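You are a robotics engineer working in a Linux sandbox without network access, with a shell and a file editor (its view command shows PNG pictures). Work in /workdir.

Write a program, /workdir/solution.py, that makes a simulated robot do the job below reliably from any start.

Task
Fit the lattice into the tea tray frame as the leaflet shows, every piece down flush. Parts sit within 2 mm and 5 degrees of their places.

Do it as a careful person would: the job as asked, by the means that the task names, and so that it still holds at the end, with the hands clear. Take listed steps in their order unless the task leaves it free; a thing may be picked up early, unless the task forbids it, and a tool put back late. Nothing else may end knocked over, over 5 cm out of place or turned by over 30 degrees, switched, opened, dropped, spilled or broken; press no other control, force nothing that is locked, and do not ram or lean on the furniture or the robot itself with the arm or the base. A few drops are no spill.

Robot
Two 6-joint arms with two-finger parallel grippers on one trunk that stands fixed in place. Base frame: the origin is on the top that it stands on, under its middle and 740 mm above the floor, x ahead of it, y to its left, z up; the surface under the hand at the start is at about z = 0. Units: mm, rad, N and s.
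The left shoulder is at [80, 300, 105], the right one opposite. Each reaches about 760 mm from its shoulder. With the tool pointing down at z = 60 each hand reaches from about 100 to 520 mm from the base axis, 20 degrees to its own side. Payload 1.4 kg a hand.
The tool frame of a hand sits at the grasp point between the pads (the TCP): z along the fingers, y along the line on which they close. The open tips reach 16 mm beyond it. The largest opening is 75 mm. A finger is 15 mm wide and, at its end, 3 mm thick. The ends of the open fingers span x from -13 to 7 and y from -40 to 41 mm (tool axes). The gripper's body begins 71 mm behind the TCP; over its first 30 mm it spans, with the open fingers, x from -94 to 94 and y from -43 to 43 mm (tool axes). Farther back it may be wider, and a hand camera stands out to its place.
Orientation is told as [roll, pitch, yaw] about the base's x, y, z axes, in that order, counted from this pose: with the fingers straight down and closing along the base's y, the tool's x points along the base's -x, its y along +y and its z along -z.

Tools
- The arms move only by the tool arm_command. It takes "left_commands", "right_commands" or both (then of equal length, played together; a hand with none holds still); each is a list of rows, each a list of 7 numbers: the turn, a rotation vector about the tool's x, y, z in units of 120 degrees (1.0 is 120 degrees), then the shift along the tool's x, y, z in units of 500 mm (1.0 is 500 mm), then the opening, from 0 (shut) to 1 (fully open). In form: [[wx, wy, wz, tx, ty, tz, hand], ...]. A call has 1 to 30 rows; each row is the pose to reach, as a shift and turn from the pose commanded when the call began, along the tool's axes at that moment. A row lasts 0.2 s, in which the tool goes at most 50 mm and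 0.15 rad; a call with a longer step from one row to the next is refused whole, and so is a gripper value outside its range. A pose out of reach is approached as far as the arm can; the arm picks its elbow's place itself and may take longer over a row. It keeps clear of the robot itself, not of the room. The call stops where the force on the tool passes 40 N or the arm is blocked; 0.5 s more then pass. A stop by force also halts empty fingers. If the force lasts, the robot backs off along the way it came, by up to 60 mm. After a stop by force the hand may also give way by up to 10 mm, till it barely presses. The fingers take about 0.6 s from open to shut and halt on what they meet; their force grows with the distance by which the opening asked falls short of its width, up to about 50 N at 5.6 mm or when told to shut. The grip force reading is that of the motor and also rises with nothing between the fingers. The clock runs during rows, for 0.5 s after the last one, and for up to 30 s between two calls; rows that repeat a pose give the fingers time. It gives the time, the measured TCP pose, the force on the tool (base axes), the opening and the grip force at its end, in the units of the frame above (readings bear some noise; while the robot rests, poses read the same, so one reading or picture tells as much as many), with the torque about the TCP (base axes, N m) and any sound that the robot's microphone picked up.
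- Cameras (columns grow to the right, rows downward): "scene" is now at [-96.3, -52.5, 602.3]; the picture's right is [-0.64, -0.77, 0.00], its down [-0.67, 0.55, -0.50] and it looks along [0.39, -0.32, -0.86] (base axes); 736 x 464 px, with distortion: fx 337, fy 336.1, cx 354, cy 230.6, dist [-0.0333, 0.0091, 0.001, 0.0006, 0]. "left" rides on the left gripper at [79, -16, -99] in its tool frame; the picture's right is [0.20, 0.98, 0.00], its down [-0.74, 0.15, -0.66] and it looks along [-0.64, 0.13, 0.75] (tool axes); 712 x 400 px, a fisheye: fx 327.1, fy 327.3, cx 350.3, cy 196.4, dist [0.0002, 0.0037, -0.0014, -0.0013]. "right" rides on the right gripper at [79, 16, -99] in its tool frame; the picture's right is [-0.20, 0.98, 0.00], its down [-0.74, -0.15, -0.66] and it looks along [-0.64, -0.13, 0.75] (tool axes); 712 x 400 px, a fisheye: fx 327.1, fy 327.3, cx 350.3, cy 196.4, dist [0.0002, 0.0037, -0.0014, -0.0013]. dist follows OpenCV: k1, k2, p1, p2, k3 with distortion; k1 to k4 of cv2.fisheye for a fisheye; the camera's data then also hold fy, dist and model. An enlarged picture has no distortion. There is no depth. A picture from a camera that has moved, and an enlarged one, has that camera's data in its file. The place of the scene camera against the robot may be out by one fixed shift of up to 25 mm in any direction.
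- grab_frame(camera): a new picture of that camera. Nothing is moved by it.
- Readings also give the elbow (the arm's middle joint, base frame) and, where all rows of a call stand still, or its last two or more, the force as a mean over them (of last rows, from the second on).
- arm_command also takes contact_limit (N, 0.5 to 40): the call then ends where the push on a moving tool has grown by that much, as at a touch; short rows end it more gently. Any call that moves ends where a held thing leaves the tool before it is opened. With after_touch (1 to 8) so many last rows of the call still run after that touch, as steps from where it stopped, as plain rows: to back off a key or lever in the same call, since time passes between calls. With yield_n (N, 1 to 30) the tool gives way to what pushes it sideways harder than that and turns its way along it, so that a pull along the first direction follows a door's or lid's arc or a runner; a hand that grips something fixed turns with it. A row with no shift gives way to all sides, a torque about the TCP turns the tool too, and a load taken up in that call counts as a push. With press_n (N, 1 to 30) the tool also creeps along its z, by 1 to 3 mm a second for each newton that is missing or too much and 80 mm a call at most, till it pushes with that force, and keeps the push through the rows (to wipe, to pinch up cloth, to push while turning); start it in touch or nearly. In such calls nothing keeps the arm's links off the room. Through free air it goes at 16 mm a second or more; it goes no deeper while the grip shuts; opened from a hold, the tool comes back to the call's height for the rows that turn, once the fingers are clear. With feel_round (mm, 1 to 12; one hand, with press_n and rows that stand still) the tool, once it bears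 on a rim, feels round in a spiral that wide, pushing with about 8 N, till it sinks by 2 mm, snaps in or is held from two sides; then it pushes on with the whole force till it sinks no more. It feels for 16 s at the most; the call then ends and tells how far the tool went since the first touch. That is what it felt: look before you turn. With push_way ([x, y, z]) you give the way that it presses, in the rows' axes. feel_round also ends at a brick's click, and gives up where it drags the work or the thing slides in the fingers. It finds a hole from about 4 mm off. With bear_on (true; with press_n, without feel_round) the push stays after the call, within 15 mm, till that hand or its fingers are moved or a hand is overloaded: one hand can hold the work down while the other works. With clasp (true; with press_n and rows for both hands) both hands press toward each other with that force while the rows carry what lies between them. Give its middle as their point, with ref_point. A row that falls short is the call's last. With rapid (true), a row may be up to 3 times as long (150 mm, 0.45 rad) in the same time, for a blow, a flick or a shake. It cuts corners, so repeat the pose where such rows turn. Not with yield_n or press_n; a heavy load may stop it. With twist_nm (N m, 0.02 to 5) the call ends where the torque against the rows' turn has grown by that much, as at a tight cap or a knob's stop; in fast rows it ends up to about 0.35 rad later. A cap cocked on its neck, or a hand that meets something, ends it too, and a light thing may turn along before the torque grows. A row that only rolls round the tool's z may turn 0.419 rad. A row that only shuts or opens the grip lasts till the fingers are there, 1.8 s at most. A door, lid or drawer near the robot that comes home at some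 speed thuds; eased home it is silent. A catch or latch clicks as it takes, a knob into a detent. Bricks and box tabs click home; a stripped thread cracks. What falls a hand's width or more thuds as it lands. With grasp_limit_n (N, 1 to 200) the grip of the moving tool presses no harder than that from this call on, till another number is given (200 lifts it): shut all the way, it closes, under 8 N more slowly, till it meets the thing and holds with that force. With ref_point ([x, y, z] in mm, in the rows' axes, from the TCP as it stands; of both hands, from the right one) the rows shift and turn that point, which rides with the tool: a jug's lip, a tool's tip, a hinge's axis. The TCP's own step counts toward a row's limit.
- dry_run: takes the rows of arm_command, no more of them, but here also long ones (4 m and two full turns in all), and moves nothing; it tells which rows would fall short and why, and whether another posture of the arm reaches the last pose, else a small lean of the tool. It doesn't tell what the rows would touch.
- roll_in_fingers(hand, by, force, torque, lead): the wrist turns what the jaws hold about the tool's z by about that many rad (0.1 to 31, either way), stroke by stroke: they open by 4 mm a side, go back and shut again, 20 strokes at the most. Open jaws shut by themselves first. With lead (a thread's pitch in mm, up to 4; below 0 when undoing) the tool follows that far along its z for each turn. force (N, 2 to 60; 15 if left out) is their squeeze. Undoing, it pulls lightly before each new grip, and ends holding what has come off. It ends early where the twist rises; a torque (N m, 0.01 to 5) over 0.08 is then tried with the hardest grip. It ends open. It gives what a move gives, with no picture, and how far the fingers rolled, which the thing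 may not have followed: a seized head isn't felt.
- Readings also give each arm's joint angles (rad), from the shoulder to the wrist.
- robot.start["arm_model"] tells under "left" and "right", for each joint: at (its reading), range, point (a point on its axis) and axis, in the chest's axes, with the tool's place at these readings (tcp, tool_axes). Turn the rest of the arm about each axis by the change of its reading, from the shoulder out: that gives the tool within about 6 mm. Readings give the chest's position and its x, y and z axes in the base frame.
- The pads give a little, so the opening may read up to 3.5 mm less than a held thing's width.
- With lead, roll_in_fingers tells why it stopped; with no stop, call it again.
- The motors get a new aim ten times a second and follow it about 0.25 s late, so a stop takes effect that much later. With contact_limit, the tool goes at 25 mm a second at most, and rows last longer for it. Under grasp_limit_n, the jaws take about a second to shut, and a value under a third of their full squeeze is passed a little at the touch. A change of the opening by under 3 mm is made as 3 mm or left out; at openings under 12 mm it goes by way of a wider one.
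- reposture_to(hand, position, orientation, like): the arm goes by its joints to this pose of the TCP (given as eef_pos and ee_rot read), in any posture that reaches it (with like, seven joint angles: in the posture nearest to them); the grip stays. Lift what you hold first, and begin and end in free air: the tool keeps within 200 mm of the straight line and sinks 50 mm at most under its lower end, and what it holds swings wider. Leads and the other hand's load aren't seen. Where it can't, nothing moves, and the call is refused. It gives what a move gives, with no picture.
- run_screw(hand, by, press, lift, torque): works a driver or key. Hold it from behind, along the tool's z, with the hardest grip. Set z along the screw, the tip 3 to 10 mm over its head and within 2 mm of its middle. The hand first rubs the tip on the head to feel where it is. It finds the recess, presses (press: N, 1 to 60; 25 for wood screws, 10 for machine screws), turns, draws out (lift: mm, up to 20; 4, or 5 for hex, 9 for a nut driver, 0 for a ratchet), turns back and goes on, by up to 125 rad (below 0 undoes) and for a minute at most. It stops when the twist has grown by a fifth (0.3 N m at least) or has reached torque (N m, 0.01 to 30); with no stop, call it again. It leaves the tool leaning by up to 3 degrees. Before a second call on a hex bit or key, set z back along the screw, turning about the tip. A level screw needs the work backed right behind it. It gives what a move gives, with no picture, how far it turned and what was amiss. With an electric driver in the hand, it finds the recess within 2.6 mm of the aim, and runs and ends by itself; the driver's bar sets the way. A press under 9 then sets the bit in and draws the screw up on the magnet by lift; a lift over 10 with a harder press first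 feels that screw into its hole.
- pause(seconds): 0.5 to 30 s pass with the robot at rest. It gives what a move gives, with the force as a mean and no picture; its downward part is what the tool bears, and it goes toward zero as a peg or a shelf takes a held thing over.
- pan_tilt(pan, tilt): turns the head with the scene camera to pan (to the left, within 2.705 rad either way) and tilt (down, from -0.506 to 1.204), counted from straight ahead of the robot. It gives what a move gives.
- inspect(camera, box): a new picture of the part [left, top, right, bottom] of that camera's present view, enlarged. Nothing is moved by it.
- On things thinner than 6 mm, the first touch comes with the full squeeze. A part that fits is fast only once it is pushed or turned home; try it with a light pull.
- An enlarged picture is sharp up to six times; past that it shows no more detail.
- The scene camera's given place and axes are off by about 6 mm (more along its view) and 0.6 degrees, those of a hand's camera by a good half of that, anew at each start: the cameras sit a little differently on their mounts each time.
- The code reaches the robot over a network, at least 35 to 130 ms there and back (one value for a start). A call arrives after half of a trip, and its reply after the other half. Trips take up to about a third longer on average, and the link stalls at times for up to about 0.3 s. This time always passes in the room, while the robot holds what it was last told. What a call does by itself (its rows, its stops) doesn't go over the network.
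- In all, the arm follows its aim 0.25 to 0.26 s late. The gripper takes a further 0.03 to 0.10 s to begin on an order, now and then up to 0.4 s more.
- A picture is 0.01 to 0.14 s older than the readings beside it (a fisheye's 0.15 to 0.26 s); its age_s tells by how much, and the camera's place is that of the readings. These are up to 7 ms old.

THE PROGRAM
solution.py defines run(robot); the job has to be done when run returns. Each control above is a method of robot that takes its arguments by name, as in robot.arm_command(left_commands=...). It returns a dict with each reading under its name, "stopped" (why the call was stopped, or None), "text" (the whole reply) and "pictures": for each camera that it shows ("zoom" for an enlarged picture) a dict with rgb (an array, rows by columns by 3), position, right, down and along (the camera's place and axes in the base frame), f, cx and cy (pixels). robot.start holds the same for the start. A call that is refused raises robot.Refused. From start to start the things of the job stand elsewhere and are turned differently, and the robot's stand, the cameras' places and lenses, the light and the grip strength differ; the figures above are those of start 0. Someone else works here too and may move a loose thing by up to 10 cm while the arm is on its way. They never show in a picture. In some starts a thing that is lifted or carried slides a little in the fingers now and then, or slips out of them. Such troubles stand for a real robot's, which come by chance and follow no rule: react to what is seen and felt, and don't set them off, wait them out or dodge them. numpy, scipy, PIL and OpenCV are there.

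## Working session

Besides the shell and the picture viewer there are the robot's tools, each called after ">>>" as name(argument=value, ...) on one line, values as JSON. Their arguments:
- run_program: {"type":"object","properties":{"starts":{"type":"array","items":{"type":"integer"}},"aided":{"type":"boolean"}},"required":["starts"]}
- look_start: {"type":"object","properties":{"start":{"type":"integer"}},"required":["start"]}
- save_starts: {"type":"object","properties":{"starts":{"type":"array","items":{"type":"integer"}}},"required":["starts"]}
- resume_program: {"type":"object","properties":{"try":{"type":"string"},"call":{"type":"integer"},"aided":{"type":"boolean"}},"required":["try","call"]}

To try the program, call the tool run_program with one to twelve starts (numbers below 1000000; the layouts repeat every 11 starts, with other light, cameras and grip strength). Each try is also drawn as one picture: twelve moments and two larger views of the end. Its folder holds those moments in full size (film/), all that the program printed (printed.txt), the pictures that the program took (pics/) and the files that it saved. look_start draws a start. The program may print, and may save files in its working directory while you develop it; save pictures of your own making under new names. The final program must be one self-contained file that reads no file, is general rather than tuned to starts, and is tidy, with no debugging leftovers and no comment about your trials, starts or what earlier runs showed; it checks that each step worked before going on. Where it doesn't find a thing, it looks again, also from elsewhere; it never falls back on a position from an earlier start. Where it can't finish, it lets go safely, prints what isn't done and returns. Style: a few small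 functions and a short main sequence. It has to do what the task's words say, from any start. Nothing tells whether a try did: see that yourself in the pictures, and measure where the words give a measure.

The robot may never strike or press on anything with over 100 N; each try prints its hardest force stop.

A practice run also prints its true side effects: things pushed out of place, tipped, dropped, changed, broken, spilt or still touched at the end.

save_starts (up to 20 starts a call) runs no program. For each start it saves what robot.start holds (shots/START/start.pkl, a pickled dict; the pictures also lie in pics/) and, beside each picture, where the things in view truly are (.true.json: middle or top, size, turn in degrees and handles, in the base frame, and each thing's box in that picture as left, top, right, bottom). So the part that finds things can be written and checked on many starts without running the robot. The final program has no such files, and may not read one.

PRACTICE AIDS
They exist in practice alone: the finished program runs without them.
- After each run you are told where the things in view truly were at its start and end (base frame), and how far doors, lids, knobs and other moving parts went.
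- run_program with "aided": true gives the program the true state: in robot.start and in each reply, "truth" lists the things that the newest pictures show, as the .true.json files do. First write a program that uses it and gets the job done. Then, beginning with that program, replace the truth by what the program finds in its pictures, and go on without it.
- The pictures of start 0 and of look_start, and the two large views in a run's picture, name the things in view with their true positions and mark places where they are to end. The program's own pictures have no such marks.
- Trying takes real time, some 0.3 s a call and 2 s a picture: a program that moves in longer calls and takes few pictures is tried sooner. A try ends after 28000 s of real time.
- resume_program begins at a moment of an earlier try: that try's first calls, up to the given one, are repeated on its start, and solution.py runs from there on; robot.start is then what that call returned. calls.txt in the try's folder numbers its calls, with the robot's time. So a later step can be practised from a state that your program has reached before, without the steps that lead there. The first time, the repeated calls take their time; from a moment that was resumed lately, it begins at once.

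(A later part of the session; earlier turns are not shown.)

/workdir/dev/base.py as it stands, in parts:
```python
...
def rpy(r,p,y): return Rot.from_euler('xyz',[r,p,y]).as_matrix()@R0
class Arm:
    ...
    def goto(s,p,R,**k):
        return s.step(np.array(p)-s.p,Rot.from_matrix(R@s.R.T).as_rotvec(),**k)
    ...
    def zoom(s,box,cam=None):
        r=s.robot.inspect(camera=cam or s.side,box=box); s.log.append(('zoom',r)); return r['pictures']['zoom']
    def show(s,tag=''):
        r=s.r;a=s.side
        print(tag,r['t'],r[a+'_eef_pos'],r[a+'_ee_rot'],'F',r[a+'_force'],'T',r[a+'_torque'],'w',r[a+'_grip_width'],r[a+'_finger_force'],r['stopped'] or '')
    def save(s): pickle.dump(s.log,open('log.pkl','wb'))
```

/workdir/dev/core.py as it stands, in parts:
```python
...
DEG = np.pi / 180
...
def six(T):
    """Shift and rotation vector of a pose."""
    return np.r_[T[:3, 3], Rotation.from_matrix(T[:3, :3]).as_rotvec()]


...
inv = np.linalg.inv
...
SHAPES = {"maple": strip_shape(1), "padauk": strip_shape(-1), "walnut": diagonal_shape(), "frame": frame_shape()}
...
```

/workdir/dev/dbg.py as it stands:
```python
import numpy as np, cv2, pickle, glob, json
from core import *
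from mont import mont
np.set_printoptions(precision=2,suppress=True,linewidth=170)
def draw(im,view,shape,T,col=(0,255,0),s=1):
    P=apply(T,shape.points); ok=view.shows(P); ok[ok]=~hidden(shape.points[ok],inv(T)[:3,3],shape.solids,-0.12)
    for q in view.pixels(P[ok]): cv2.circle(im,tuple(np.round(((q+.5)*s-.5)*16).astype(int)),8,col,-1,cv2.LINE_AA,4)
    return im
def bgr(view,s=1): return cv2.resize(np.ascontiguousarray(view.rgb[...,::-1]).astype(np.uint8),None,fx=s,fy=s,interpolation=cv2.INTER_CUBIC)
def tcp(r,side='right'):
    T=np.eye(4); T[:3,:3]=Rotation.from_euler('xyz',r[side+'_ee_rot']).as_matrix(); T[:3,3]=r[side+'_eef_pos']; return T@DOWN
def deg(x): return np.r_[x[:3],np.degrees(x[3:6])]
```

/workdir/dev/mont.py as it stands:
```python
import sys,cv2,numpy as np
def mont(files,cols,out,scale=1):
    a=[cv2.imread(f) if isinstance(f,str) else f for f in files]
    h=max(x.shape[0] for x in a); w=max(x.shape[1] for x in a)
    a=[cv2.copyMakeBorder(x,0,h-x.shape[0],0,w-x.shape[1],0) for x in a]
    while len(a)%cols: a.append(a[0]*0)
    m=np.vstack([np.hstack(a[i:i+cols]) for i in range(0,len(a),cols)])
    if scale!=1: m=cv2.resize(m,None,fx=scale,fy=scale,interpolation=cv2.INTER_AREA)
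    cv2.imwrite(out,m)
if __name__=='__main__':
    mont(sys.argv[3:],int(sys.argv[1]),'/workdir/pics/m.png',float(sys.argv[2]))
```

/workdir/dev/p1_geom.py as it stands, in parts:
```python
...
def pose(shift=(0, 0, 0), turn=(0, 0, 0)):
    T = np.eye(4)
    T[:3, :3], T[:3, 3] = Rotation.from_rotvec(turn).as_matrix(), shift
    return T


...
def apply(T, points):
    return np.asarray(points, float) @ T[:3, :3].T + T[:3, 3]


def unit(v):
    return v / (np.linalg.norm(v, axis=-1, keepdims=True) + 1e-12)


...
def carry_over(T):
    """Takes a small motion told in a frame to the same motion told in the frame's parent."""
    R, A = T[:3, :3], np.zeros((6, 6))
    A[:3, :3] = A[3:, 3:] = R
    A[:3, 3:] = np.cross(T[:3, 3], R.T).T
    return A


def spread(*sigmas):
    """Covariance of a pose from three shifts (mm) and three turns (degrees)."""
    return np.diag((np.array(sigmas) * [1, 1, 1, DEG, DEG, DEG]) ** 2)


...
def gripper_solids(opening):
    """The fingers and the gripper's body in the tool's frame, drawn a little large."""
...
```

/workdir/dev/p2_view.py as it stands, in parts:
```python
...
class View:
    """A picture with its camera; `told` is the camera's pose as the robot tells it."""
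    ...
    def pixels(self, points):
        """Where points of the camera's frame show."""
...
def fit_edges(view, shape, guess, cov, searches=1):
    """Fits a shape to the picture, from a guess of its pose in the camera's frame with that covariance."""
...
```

```bash
cd /workdir
cat > dev/t3.py <<'E'
from dbg import *
W=pose((320,-300,32))
MOUNT=np.eye(4); MOUNT[:3,:3]=Rotation.from_matrix(np.array([[-0.2,-0.74,-0.64],[0.98,-0.15,-0.13],[0,-0.66,0.75]])).as_matrix(); MOUNT[:3,3]=(79,16,-99)
def twists(model,q):
    T=np.eye(4); out=[];pts=[]
    for i in (0,1,3,4,5,6):
        a=unit(T[:3,:3]@np.array(model['axis'][i])); p=apply(T,model['point'][i]); out.append((a,p+[0,0,105]))
        T=pose(p)@pose(turn=a*(q[i]-model['at'][i]))@pose(-p)@T
    Tt=np.eye(4); Tt[:3,:3]=np.array(model['tool_axes']).T; Tt[:3,3]=model['tcp']
    return out,pose((0,0,105))@T@Tt
D={}
for s in (2,3,4,5,6):
    st=pickle.load(open(f'/workdir/shots/{s}/start.pkl','rb')); model=st['arm_model']['right']
    log=pickle.load(open(f'/workdir/runs/006_start{s}/log.pkl','rb')); rows=[]; prev=np.eye(4)
    for l in log:
        if l[0]=='cmd': r=l[3]; continue
        v=View(list(l[1]['pictures'].values())[0]); r=l[1] if 'right_eef_pos' in l[1] else r; H=tcp(r)
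        v.covers=[(inv(v.told)@H,gripper_solids(r['right_grip_width']),2.5)]
        A=carry_over(inv(W)@H); cov=A@spread(5,5,5,2,2,3)@A.T
        f=fit_edges(v,SHAPES['frame'],inv(v.told)@W,cov,2)
        tw,Tf=twists(model,r['right_joint angles'])
        rows.append((H,f,tw,r['right_joint angles'],v.told,Tf))
    D[s]=rows
    print(s,[round(r[1].share,2) for r in rows],np.abs([deg(six(inv(r[0])@r[5])) for r in rows]).max(0))
    print(np.mean([deg(six(inv(MOUNT)@inv(r[0])@r[4])) for r in rows],0),np.std([deg(six(inv(MOUNT)@inv(r[0])@r[4])) for r in rows],0))
pickle.dump(D,open('cal.pkl','wb'))
E
cat > dev/t4.py <<'E'
from dbg import *
W=pose((320,-300,32))
MOUNT=np.eye(4); MOUNT[:3,:3]=Rotation.from_matrix(np.array([[-0.2,-0.74,-0.64],[0.98,-0.15,-0.13],[0,-0.66,0.75]])).as_matrix(); MOUNT[:3,3]=(79,16,-99)
D=pickle.load(open('cal.pkl','rb'))
def pred(x,H,tw,mode):
    T=np.eye(4)
    for i,(a,p) in enumerate(tw):
        tq=np.cross(H[:3,3]-80*H[:3,2]-p,[0,0,-1])@a/300
        d=x[i]*DEG+(x[12+i]*tq*DEG if mode>0 else 0)
        T=T@pose(p)@pose(turn=a*d)@pose(-p)
    B=pose(x[18:21],np.r_[x[21:23]*DEG,0]) if mode>1 else np.eye(4)
    return B@T@H@pose(x[6:9],x[9:12]*DEG)@MOUNT
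for s,rows in D.items():
  rows=[r for r in rows if r[1].share>0.9]
  for mode in (0,1,2):
    def res(x,raw=False):
        o=[]
        for H,f,tw,q,_,_ in rows:
            e=six(inv(f.T)@inv(pred(x,H,tw,mode))@W); A=carry_over(inv(W)@H)
            if raw: o.append(deg(inv(A)@e)); continue
            C=f.cov+A@spread(.4,.4,.4,.15,.15,.15)@A.T
            o.append(np.linalg.solve(np.linalg.cholesky(C),e))
        if raw: return np.array(o)
        return np.r_[np.concatenate(o),x/np.r_[[2]*6,[3]*3,[.4]*3,[1]*6,[2]*3,.5,.5]]
    o=least_squares(res,np.zeros(23)); print(s,mode,round(o.cost),o.x[:6],o.x[6:12],o.x[13:17],o.x[18:],'rms',res(o.x,True).std(0))
  if s==2: print(res(o.x,True))
E
cd dev; python3 t3.py; python3 t4.py
```

```text
2 [np.float64(0.99), np.float64(0.98), np.float64(1.0), np.float64(0.98), np.float64(0.99), np.float64(0.75), np.float64(1.0), np.float64(0.97), np.float64(0.98), np.float64(0.93), np.float64(0.98), np.float64(0.96), 0.0, np.float64(0.99), np.float64(0.99), np.float64(0.99), np.float64(1.0), np.float64(1.0)] [0.6  0.52 0.4  0.15 0.11 0.18]
[ 1.04  0.35 -1.27  0.06 -0.2   0.16] [0.58 0.57 0.33 0.05 0.05 0.05]
3 [np.float64(1.0), np.float64(0.99), np.float64(1.0), np.float64(0.99), np.float64(1.0), np.float64(0.99), np.float64(1.0), np.float64(0.99), np.float64(1.0), np.float64(1.0), np.float64(1.0), np.float64(0.92), 0.0, np.float64(1.0), np.float64(0.98), np.float64(0.99), np.float64(1.0), np.float64(1.0)] [0.45 0.7  0.43 0.09 0.12 0.12]
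[ 0.37  1.47 -0.57  0.05 -0.18  0.12] [0.74 0.34 0.37 0.07 0.04 0.04]
4 [np.float64(0.99), np.float64(0.99), np.float64(1.0), np.float64(0.99), np.float64(0.98), np.float64(0.99), np.float64(1.0), np.float64(0.97), np.float64(0.99), np.float64(0.99), np.float64(1.0), np.float64(0.91), 0.0, np.float64(0.99), np.float64(1.0), np.float64(1.0), np.float64(0.99), np.float64(1.0)] [0.73 0.43 0.49 0.14 0.11 0.12]
[ 0.65  0.19 -1.36  0.09 -0.19  0.14] [0.66 0.43 0.22 0.05 0.05 0.05]
5 [np.float64(1.0), np.float64(1.0), np.float64(1.0), np.float64(0.99), np.float64(0.99), np.float64(0.99), np.float64(1.0), np.float64(1.0), np.float64(1.0), np.float64(1.0), np.float64(1.0), np.float64(0.95), 0.0, np.float64(1.0), np.float64(1.0), np.float64(0.99), np.float64(1.0), np.float64(0.99)] [0.4  0.49 0.49 0.14 0.16 0.12]
[ 1.04  1.05 -0.76  0.11 -0.14  0.17] [0.5  0.48 0.37 0.04 0.04 0.04]
6 [np.float64(0.99), np.float64(1.0), np.float64(1.0), np.float64(0.82), np.float64(1.0), np.float64(0.54), np.float64(1.0), np.float64(1.0), np.float64(0.99), np.float64(0.97), np.float64(1.0), np.float64(0.97), 0.0, np.float64(0.74), np.float64(0.77), np.float64(1.0), np.float64(1.0), np.float64(1.0)] [0.51 0.46 0.43 0.12 0.11 0.13]
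[ 0.62  0.12 -1.25  0.02 -0.03  0.12] [0.49 0.46 0.37 0.05 0.06 0.04]
2 0 94 [ 0.67 -0.62  1.28 -1.57  2.15  3.54] [-4.77  3.9  -3.49  0.08 -0.55  0.1 ] [0. 0. 0. 0.] [0. 0. 0. 0. 0.] rms [0.8  0.94 1.09 0.17 0.21 0.17]
2 1 61 [ 0.72 -1.95  1.58 -0.91  2.17  3.57] [-4.44  3.8  -1.32  0.1  -0.41  0.1 ] [ 1.41 -0.89  2.28  0.62] [0. 0. 0. 0. 0.] rms [0.67 0.78 0.35 0.22 0.28 0.14]
2 2 38 [ 0.77 -0.28  0.67 -0.8   2.31  3.63] [-4.74  3.96 -0.84  0.1  -0.34  0.1 ] [ 0.51 -0.43  1.91  0.56] [-1.38  0.25 -0.11  0.19 -0.6 ] rms [0.7  0.67 0.36 0.16 0.18 0.13]
[[ 1.07  0.09 -0.15 -0.2  -0.2  -0.19]
 [ 0.37 -0.65 -0.14 -0.12  0.31  0.2 ]
 [ 0.28  0.18 -0.19 -0.02 -0.02 -0.03]
 [ 0.6  -0.23 -0.23 -0.24 -0.02  0.21]
 [-0.88  0.2   0.05 -0.    0.01 -0.09]
 [ 0.25  0.27 -0.02  0.13  0.24 -0.19]
 [ 0.26 -0.13 -0.13 -0.1  -0.01 -0.07]
 [ 0.12  0.69 -0.28  0.16  0.05  0.03]
 [-1.3  -2.31  1.11 -0.34 -0.03 -0.01]
 [ 0.79  0.1  -0.31  0.09 -0.    0.12]
 [-1.06 -0.2  -0.31  0.19 -0.2  -0.19]
 [-0.48 -0.87 -0.01 -0.32  0.13  0.05]
 [-0.48 -0.87  0.24 -0.11 -0.17  0.02]
 [ 0.19 -0.15 -0.12  0.09 -0.05 -0.14]
 [-0.57 -0.43  0.56 -0.18 -0.1   0.07]
 [-1.1   0.26 -0.28  0.07  0.47 -0.14]]
3 0 231 [-0.66 -1.08  1.93 -2.49 -0.4   3.13] [ 1.9  -1.88 -7.05  0.38 -0.32  0.13] [0. 0. 0. 0.] [0. 0. 0. 0. 0.] rms [1.18 1.11 2.06 0.29 0.27 0.16]
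3 1 143 [-0.6  -3.38  2.67 -1.85 -0.34  3.16] [ 1.86 -2.07 -5.09  0.32 -0.23  0.15] [ 2.57 -1.34  2.43  0.13] [0. 0. 0. 0. 0.] rms [1.05 1.03 0.48 0.26 0.38 0.14]
3 2 39 [-0.08 -0.37  1.27 -1.92 -0.29  3.62] [ 1.69 -1.63 -3.68  0.37 -0.08  0.16] [ 0.84 -0.57  1.88  0.49] [-2.45 -2.81  0.74  0.16 -0.93] rms [0.6  0.47 0.52 0.15 0.19 0.12]
4 0 181 [-0.39 -1.06  1.99 -2.48 -0.58  0.66] [ 2.57  3.02 -6.78 -0.21 -0.49 -0.03] [0. 0. 0. 0.] [0. 0. 0. 0. 0.] rms [0.96 1.46 2.26 0.31 0.37 0.14]
4 1 105 [-0.34 -3.23  2.64 -1.86 -0.53  0.69] [ 2.57  2.85 -4.79 -0.27 -0.36 -0.02] [ 2.39 -1.22  2.32  0.33] [0. 0. 0. 0. 0.] rms [0.83 1.28 0.91 0.27 0.52 0.11]
4 2 38 [-0.03 -0.66  1.22 -1.54 -0.48  0.97] [ 2.26  3.19 -4.09 -0.23 -0.24 -0.01] [ 0.98 -0.64  1.79  0.45] [-1.8  -1.69 -1.92  0.13 -0.96] rms [0.7  1.04 0.97 0.13 0.34 0.1 ]
5 0 104 [-0.39 -0.58  1.29 -1.61 -0.7   0.01] [-7.12 -2.46  0.16 -0.25 -0.15  0.05] [0. 0. 0. 0.] [0. 0. 0. 0. 0.] rms [1.16 0.88 0.76 0.15 0.23 0.14]
5 1 72 [-0.36 -1.89  1.45 -0.94 -0.68  0.04] [-6.78 -2.57  2.52 -0.28 -0.    0.04] [ 1.37 -0.73  2.11  0.73] [0. 0. 0. 0. 0.] rms [1.06 0.99 0.86 0.25 0.24 0.11]
5 2 33 [-0.14 -0.08  0.39 -0.8  -0.74  0.24] [-6.96 -2.34  3.1  -0.26  0.04  0.04] [ 0.27 -0.27  1.66  0.78] [-2.02 -1.67 -1.09 -0.03 -0.46] rms [0.57 0.65 0.71 0.17 0.13 0.1 ]
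6 0 465 [-0.01 -1.64  3.1  -4.33 -0.81 -2.05] [-3.98  2.72 -4.33 -0.1  -0.87 -0.13] [0. 0. 0. 0.] [0. 0. 0. 0. 0.] rms [2.67 2.4  2.18 0.24 0.33 0.21]
6 1 387 [ 0.06 -5.09  4.01 -3.89 -0.71 -1.98] [-4.26  2.52 -2.26 -0.18 -0.52 -0.13] [ 3.57 -1.26  2.27  0.84] [0. 0. 0. 0. 0.] rms [2.67 2.3  1.03 0.4  0.5  0.15]
6 2 40 [-0.16  0.36  0.35 -3.14 -0.72 -2.18] [-5.67  2.51  1.3  -0.21 -0.34 -0.12] [ 0.18 -0.    1.9   1.02] [-9.88  1.08 -1.04 -0.02 -0.95] rms [0.52 0.73 0.94 0.13 0.18 0.12]
```

```bash
cd /workdir
cat > solution.py <<'E'
import sys,time; sys.path.insert(0,'/workdir/dev')
from base import *
def run(robot):
    sys.stdout=open('out.txt','w')
    a=Arm(robot)
    robot.pan_tilt(pan=0.0,tilt=0.9)
    r=robot.dry_run(right_commands=[[0,0,0,0,0,0.01,1]]); print({k:v for k,v in r.items()})
    def look(P,s):
        p=robot.grab_frame(camera='scene')['pictures']['scene']
        d=np.array(P)-p['position']; u,v=p['cx']+p['f']*d@p['right']/(d@p['along']), p['cy']+p['f']*d@p['down']/(d@p['along'])
        a.zoom([u-s,v-s*.63,u+s,v+s*.63],'scene')
    for y,rl,g in ((1.57,0.75,1),(1.57,0.75,0),(0,0,1)):
        R=rpy(0,-0.8,0)@Rot.from_rotvec([0,0,-y]).as_matrix()
        for i in range(2): a.goto([330,-40,230],R,grip=g,hold=1)
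        a.show(); print(a.r['text'][-500:])
        look(a.p-a.R[:,2]*50,100); look(a.p-a.R[:,2]*10,61)
    a.save()
E
```

```text
(no output)
```

>>> run_program(starts=[3])

```text
start 3: the program ran to its end; ended at 14 s after 20 calls; force stops 0; side effects: none; picture: runs/007_start3/film.png
truly, at the start (base frame, mm): tea tray frame middle [320.0, -300.0, 21.0], turned -90.0 degrees; maple lattice strip middle [360.0, 40.0, 18.0], turned -178.0 degrees; maple lattice strip middle [280.0, -5.0, 18.0], turned 0.0 degrees; maple lattice strip middle [280.0, -50.0, 18.0], turned 0.0 degrees; padauk lattice strip middle [280.0, -550.0, 18.0], turned 0.0 degrees; padauk lattice strip middle [280.0, -595.0, 18.0], turned 0.0 degrees; padauk lattice strip middle [280.0, -640.0, 18.0], turned 0.0 degrees; walnut diagonal middle [91.0, -83.0, 9.0], turned 132.0 degrees; walnut diagonal middle [205.0, -505.0, 18.0], turned 0.0 degrees; walnut diagonal middle [169.0, -469.0, 18.0], turned 179.0 degrees; walnut diagonal middle [295.0, -95.0, 18.0], turned 0.0 degrees; walnut diagonal middle [295.0, -140.0, 18.0], turned 0.0 degrees; walnut diagonal middle [287.0, -684.0, 18.0], turned 12.0 degrees; walnut diagonal middle [295.0, -460.0, 18.0], turned 0.0 degrees; mdf backing board middle [430.0, 250.0, 9.0], turned -90.0 degrees; lattice tray job board middle [320.0, -300.0, 5.0], turned -90.0 degrees
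truly, at the end (base frame, mm): tea tray frame middle [320.0, -300.0, 21.0], turned -90.0 degrees; maple lattice strip middle [360.0, 40.0, 18.0], turned -178.0 degrees; maple lattice strip middle [280.0, -5.0, 18.0], turned 0.0 degrees; maple lattice strip middle [280.0, -50.0, 18.0], turned 0.0 degrees; padauk lattice strip middle [280.0, -550.0, 18.0], turned 0.0 degrees; padauk lattice strip middle [280.0, -595.0, 18.0], turned 0.0 degrees; padauk lattice strip middle [280.0, -640.0, 18.0], turned 0.0 degrees; walnut diagonal middle [91.0, -83.0, 9.0], turned 132.0 degrees; walnut diagonal middle [160.0, -406.0, 17.0], turned -161.0 degrees; walnut diagonal middle [295.0, -95.0, 18.0], turned 0.0 degrees; walnut diagonal middle [295.0, -140.0, 18.0], turned 0.0 degrees; walnut diagonal middle [295.0, -460.0, 18.0], turned 0.0 degrees; mdf backing board middle [430.0, 250.0, 9.0], turned -90.0 degrees; lattice tray job board middle [320.0, -300.0, 5.0], turned -90.0 degrees; lattice tray leaflet middle [609.0, -309.0, 133.0], turned -92.0 degrees
```

```bash
cd /workdir/runs/007_start3; head -1 out.txt | cut -c1-400; grep "^ [0-9]" out.txt | cut -c1-100; cat > /workdir/dev/t5.py <<'E'
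from dbg import *
log=pickle.load(open('/workdir/runs/007_start3/log.pkl','rb')); out=[]
for l in log:
    if l[0]=='cmd': r=l[3]; continue
    v=View(l[1]['pictures']['zoom']); H=tcp(r); T=inv(v.told)@H; im=bgr(v)
    for z in range(20,-141,-10):
        for x in range(-100,101,10):
            q=v.pixels(apply(T,[[x,0,z]] if len(out)<4 else [[0,x,z]]))[0]
            cv2.circle(im,tuple(q.round().astype(int)),3 if x==0 and z==0 else 1,(0,0,255) if x>0 else (0,255,0) if x==0 else (255,0,0),-1)
    out.append(im)
mont([out[i] for i in (2,3,4,1)],2,'/workdir/pics/m.png',1)
E
cd /workdir/dev; python3 t5.py
```

```text
{'stopped': None, 'text': 'every row is in reach', 'every row is in reach': '', 'pictures': {}}
 6.3 [329.9, -40.3, 230.8] [-0.799, -0.005, 1.567] F [0.2, -0.1, 0.2] T [-0.01, 0.0, -0.03] w 74.9 0
 8.8 [329.7, -39.9, 229.5] [-0.798, 0.005, 1.576] F [-0.7, 0.0, -1.1] T [-0.01, 0.04, 0.01] w 0.0 44
 13.8 [329.6, -39.8, 230.3] [0.01, -0.808, -0.011] F [-0.1, 1.0, 0.8] T [-0.03, 0.01, 0.0] w 74.9 0.
```

View /workdir/pics/m.png

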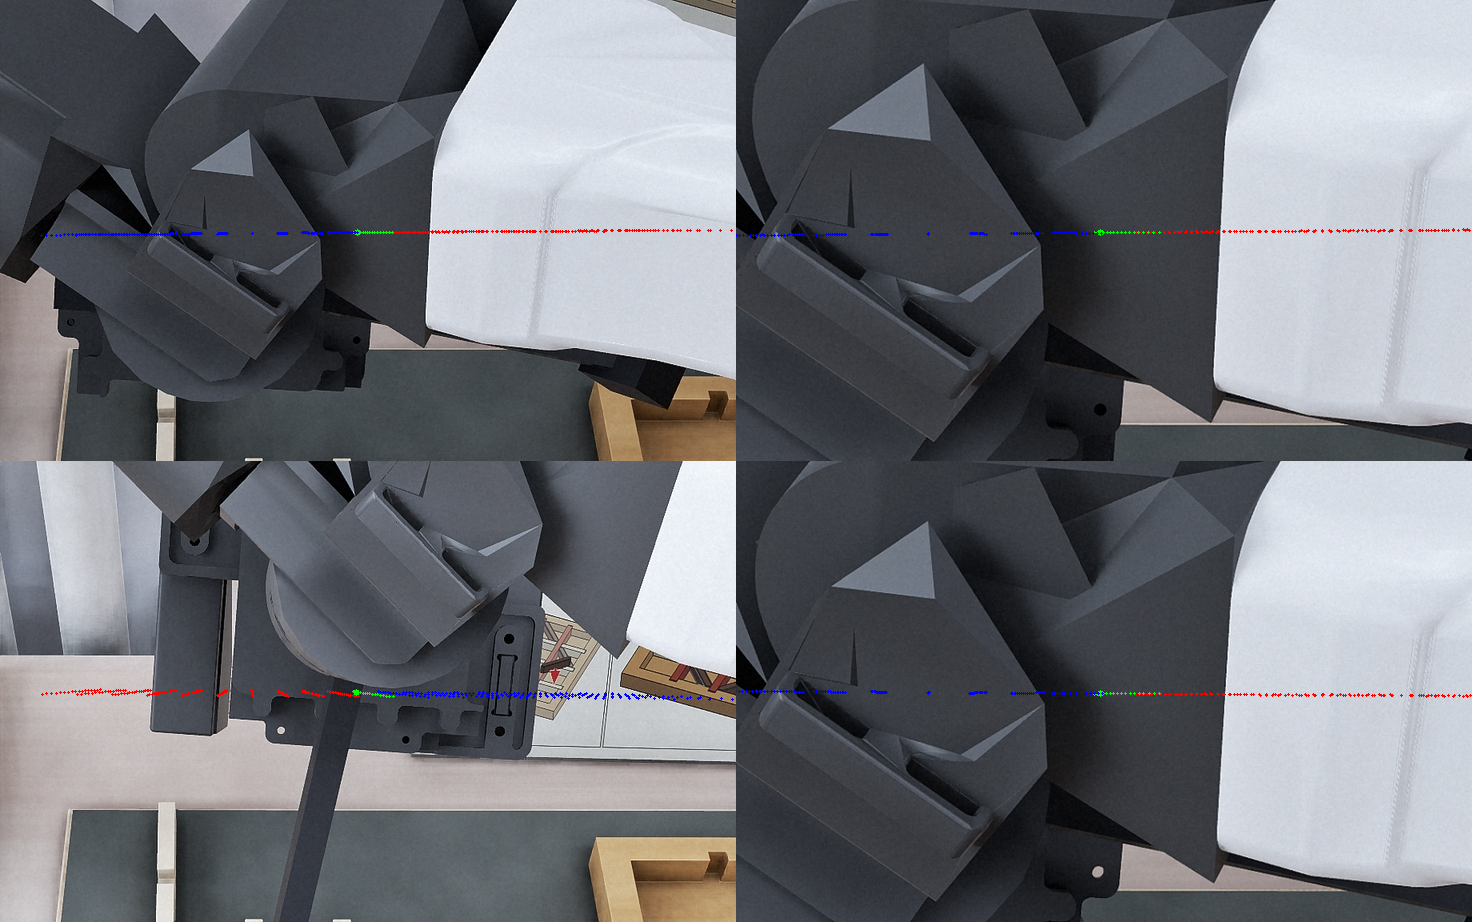

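```bash
cd /workdir; sed -i 's/R=rpy(0,-0.8,0)@/R=rpy(0,0.55,0)@/; s/\[330,-40,230\]/[250,-40,75]/; s/look(a.p-a.R\[:,2\]\*50,100)/look(a.p-a.R[:,2]*70,90)/' solution.py
```

```text
(no output)
```

>>> run_program(starts=[3])

```text
start 3: the program ran to its end; ended at 11 s after 20 calls; force stops 0; side effects: none; picture: runs/008_start3/film.png
truly, at the start (base frame, mm): tea tray frame middle [320.0, -300.0, 21.0], turned -90.0 degrees; maple lattice strip middle [360.0, 40.0, 18.0], turned -178.0 degrees; maple lattice strip middle [280.0, -5.0, 18.0], turned 0.0 degrees; maple lattice strip middle [280.0, -50.0, 18.0], turned 0.0 degrees; padauk lattice strip middle [280.0, -550.0, 18.0], turned 0.0 degrees; padauk lattice strip middle [280.0, -595.0, 18.0], turned 0.0 degrees; padauk lattice strip middle [280.0, -640.0, 18.0], turned 0.0 degrees; walnut diagonal middle [91.0, -83.0, 9.0], turned 132.0 degrees; walnut diagonal middle [205.0, -505.0, 18.0], turned 0.0 degrees; walnut diagonal middle [169.0, -469.0, 18.0], turned 179.0 degrees; walnut diagonal middle [295.0, -95.0, 18.0], turned 0.0 degrees; walnut diagonal middle [295.0, -140.0, 18.0], turned 0.0 degrees; walnut diagonal middle [287.0, -684.0, 18.0], turned 12.0 degrees; walnut diagonal middle [295.0, -460.0, 18.0], turned 0.0 degrees; mdf backing board middle [430.0, 250.0, 9.0], turned -90.0 degrees; lattice tray job board middle [320.0, -300.0, 5.0], turned -90.0 degrees
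truly, at the end (base frame, mm): tea tray frame middle [320.0, -300.0, 21.0], turned -90.0 degrees; maple lattice strip middle [360.0, 40.0, 18.0], turned -178.0 degrees; maple lattice strip middle [280.0, -5.0, 18.0], turned 0.0 degrees; maple lattice strip middle [280.0, -50.0, 18.0], turned 0.0 degrees; padauk lattice strip middle [280.0, -550.0, 18.0], turned 0.0 degrees; padauk lattice strip middle [280.0, -595.0, 18.0], turned 0.0 degrees; padauk lattice strip middle [280.0, -640.0, 18.0], turned 0.0 degrees; walnut diagonal middle [91.0, -83.0, 9.0], turned 132.0 degrees; walnut diagonal middle [160.0, -406.0, 17.0], turned -161.0 degrees; walnut diagonal middle [205.0, -505.0, 18.0], turned 0.0 degrees; walnut diagonal middle [169.0, -469.0, 18.0], turned 179.0 degrees; walnut diagonal middle [295.0, -95.0, 18.0], turned 0.0 degrees; walnut diagonal middle [295.0, -140.0, 18.0], turned 0.0 degrees; walnut diagonal middle [287.0, -684.0, 18.0], turned 12.0 degrees; walnut diagonal middle [295.0, -460.0, 18.0], turned 0.0 degrees; mdf backing board middle [430.0, 250.0, 9.0], turned -90.0 degrees
```

```bash
cd /workdir/dev; sed -i 's/007_start3/008_start3/' t5.py; python3 t5.py;  grep "^ [0-9]" ../runs/008_start3/out.txt | cut -c1-100
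```

```text
 5.3 [275.1, -87.2, 80.7] [0.457, 0.066, 1.293] F [-1.6, -1.9, -1.2] T [0.0, 0.02, -0.03] w 74.9 0.1
 7.9 [265.2, -73.0, 76.6] [0.48, 0.045, 1.374] F [1.0, 0.1, 0.3] T [-0.03, 0.01, 0.01] w 0.0 44.6 
 10.7 [257.6, -61.6, 73.6] [0.417, 0.258, 0.97] F [-0.2, -0.6, 0.6] T [-0.01, 0.04, 0.01] w 74.9 0.1
```

View /workdir/pics/m.png

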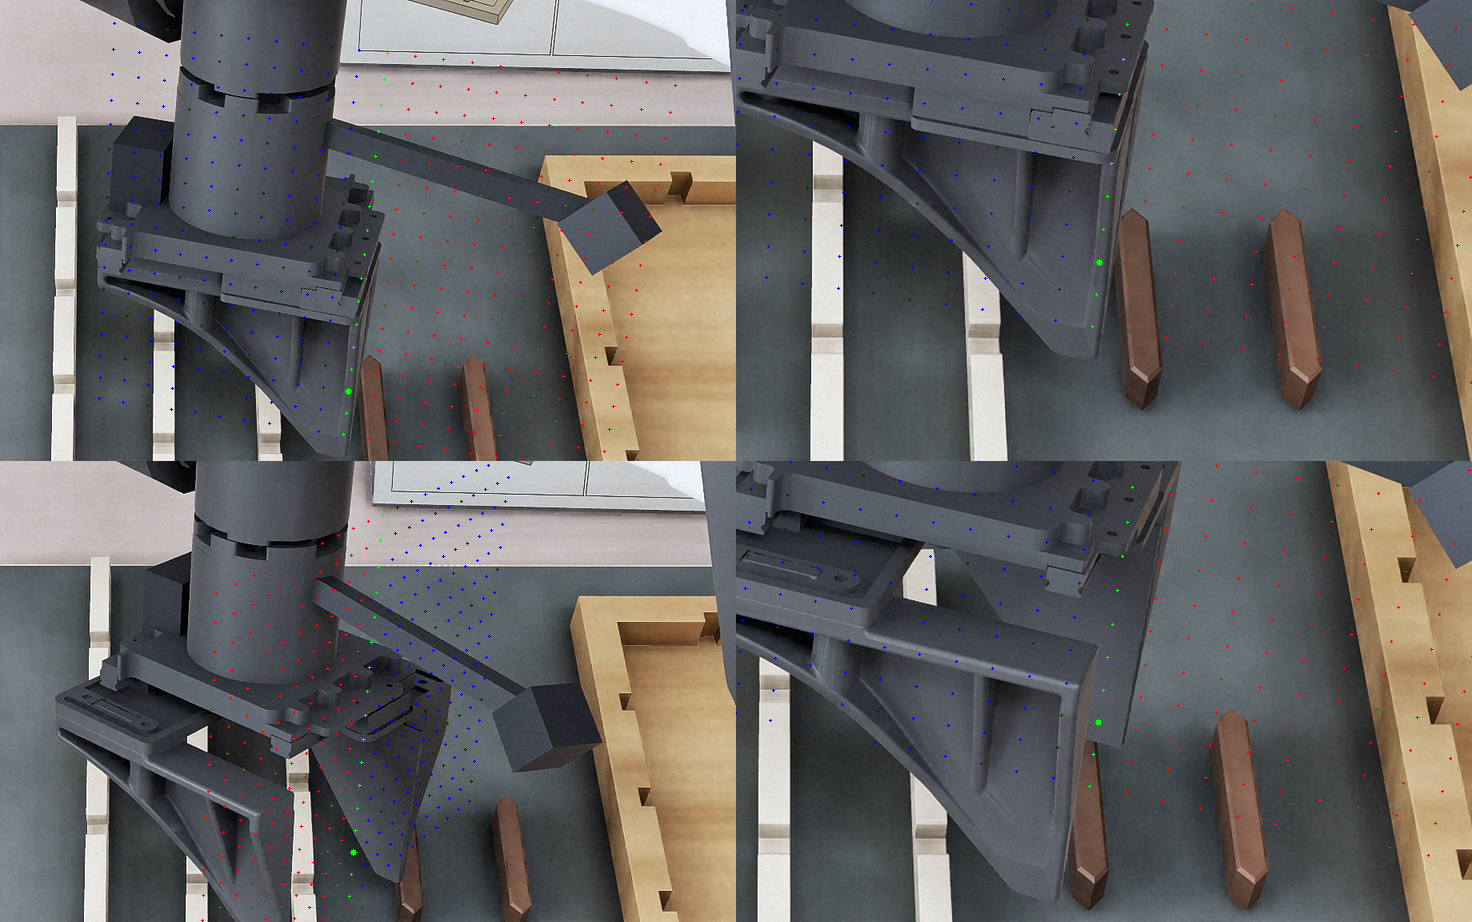

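```bash
cd /workdir
cat > solution.py <<'E'
import sys,time,re; sys.path.insert(0,'/workdir/dev')
from base import *
def run(robot):
    sys.stdout=open('out.txt','w')
    a=Arm(robot); t0=time.time()
    for i in range(2): a.goto([330,-300,70],rpy(0,0,0),grip=0.35)
    res={}
    for rl in (0,-15,15):
      for pt in (-30,-15,0,15,30):
        line=[]
        for y in range(-120,121,15):
            R=rpy(0,0,np.radians(y))@Rot.from_euler('YX',np.radians([pt,rl])).as_matrix()
            w=Rot.from_matrix(a.R.T@R).as_rotvec()/2.0944
            rs=np.r_[270,np.arange(200,59,-5)]
            rows=[[*map(float,w),*map(float,a.R.T@(np.array([60+r,-300,3])-16*R[:,2]-a.p)/500),0.35] for r in rs]
            t=robot.dry_run(right_commands=rows)['text']
            m=re.search(r'row (\d+): ([^;]*)',t); res[rl,pt,y]=t
            line.append('  ok ' if not m else '%4d%s'%(rs[int(m.group(1))-1]+5,'b' if 'body' in m.group(2) else (re.findall(r'joint (\d)',m.group(2)) or '?')[0].translate(str.maketrans('123456','ABCDEF'))))
        print('%3d %3d'%(rl,pt),''.join(line),flush=True)
    pickle.dump(res,open('res.pkl','wb')); print(time.time()-t0); print(t)
E
```

```text
(no output)
```

>>> run_program(starts=[10])

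```text
start 10: the program ran to its end; ended at 26 s after 257 calls; force stops 0; side effects: none; picture: runs/009_start10/film.png
truly, at the start (base frame, mm): tea tray frame middle [320.0, -300.0, 21.0], turned -90.0 degrees; maple lattice strip middle [280.0, 40.0, 18.0], turned 0.0 degrees; maple lattice strip middle [280.0, -5.0, 18.0], turned 0.0 degrees; maple lattice strip middle [280.0, -50.0, 18.0], turned 0.0 degrees; padauk lattice strip middle [280.0, -550.0, 18.0], turned 0.0 degrees; padauk lattice strip middle [280.0, -595.0, 18.0], turned 0.0 degrees; padauk lattice strip middle [280.0, -640.0, 18.0], turned 0.0 degrees; walnut diagonal middle [168.0, -108.0, 18.0], turned -81.0 degrees; walnut diagonal middle [152.0, -300.0, 5.0], turned -96.0 degrees; walnut diagonal middle [233.0, -477.0, 18.0], turned 92.0 degrees; walnut diagonal middle [80.0, -468.0, 9.0], turned -166.0 degrees; walnut diagonal middle [295.0, -95.0, 18.0], turned 0.0 degrees; walnut diagonal middle [295.0, -140.0, 18.0], turned 0.0 degrees; walnut diagonal middle [285.0, -716.0, 5.0], turned -5.0 degrees; walnut diagonal middle [295.0, -460.0, 18.0], turned 0.0 degrees; mdf backing board middle [430.0, 250.0, 9.0], turned -90.0 degrees
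truly, at the end (base frame, mm): tea tray frame middle [320.0, -300.0, 21.0], turned -90.0 degrees; maple lattice strip middle [280.0, 40.0, 18.0], turned 0.0 degrees; maple lattice strip middle [280.0, -5.0, 18.0], turned 0.0 degrees; maple lattice strip middle [280.0, -50.0, 18.0], turned 0.0 degrees; padauk lattice strip middle [280.0, -550.0, 18.0], turned 0.0 degrees; padauk lattice strip middle [280.0, -595.0, 18.0], turned 0.0 degrees; padauk lattice strip middle [280.0, -640.0, 18.0], turned 0.0 degrees; walnut diagonal middle [168.0, -108.0, 18.0], turned -81.0 degrees; walnut diagonal middle [152.0, -300.0, 5.0], turned -96.0 degrees; walnut diagonal middle [233.0, -477.0, 18.0], turned 92.0 degrees; walnut diagonal middle [80.0, -468.0, 9.0], turned -166.0 degrees; walnut diagonal middle [295.0, -95.0, 18.0], turned 0.0 degrees; walnut diagonal middle [295.0, -140.0, 18.0], turned 0.0 degrees; walnut diagonal middle [285.0, -716.0, 5.0], turned -5.0 degrees; walnut diagonal middle [295.0, -460.0, 18.0], turned 0.0 degrees; lattice tray job board middle [320.0, -300.0, 5.0], turned -90.0 degrees
```

```bash
cd /workdir; python3 -c "print(' rl  pt',''.join('%4d '%y for y in range(-120,121,15)))"; cat runs/009_start10/out.txt | cut -c1-400
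```

```text
 rl  pt -120 -105  -90  -75  -60  -45  -30  -15    0   15   30   45   60   75   90  105  120 
  0 -30  275F 205F 110F 115b 125b 130b 160b 180b 205b 205b 175b 150b 120b 110b 115F 205F 275F
  0 -15  275F 110b 110b 120b 120b 115b 125b 170b 200b 200b 175b 120b 115b 110b 110b 115b 275F
  0   0  125b 115b 115b 110b 105b  95b 110b 135b 165b 165b 155b 125b 100b 105b 105b 115b 130b
  0  15  130b 115b 105b  95b  80b  70b  85b 110b 130b 135b 135b 125b 100b  90b 100b 110b 135b
  0  30  135b 110b  90b  70b  ok   ok   70b  85b  95b 105b 105b 110b 105b  95b  85b 110b 145b
-15 -30  275F 205F 135b 140b 140b 155b 185b 205b 205b 185b 155b 115b  95b  90b  95F 205F 275F
-15 -15  275F 140b 140b 140b 135b 130b 170b 200b 200b 175b 115b 100b  95b  90b  85b  90b 105b
-15   0  150b 140b 135b 130b 115b 120b 140b 165b 165b 150b 115b  85b  85b  85b  85b  90b 100b
-15  15  155b 135b 125b 110b  90b 105b 120b 135b 135b 120b 105b  85b  70b  75b  80b  85b 115b
-15  30  155b 130b 110b  90b  85b  90b 100b 100b 100b  90b  85b  80b  75b  65b  65b  85b 115b
 15 -30  275F 205F  90F  90b 100b 115b 130b 175b 185b 205b 205b 185b 165b 135b 135b 205F 275F
 15 -15  100b  90b  85b  90b  95b 100b 100b 110b 180b 205b 205b 175b 130b 135b 135b 140b 275F
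 15   0  100b  90b  90b  90b  85b  80b  80b 100b 145b 175b 180b 165b 135b 125b 130b 140b 160b
 15  15  110b  90b  85b  75b  70b  ok   ok   65b 110b 140b 150b 155b 140b 115b 120b 135b 155b
 15  30  110b  85b  65b  ok   ok   ok   ok   ok   80b 105b 120b 135b 140b 130b 115b 135b 160b
43.22297382354736
right hand would fall short: row 11, 12, 13, 14, 15, 16, 17, 18, 19, 20, 21, 22, 23, 24, 25, 26, 27, 28, 29, 30 (row 11: the arm would meet the robot's body; short by 7.0 mm and 0.0 rad; no clear posture reaches the last pose from here)
```

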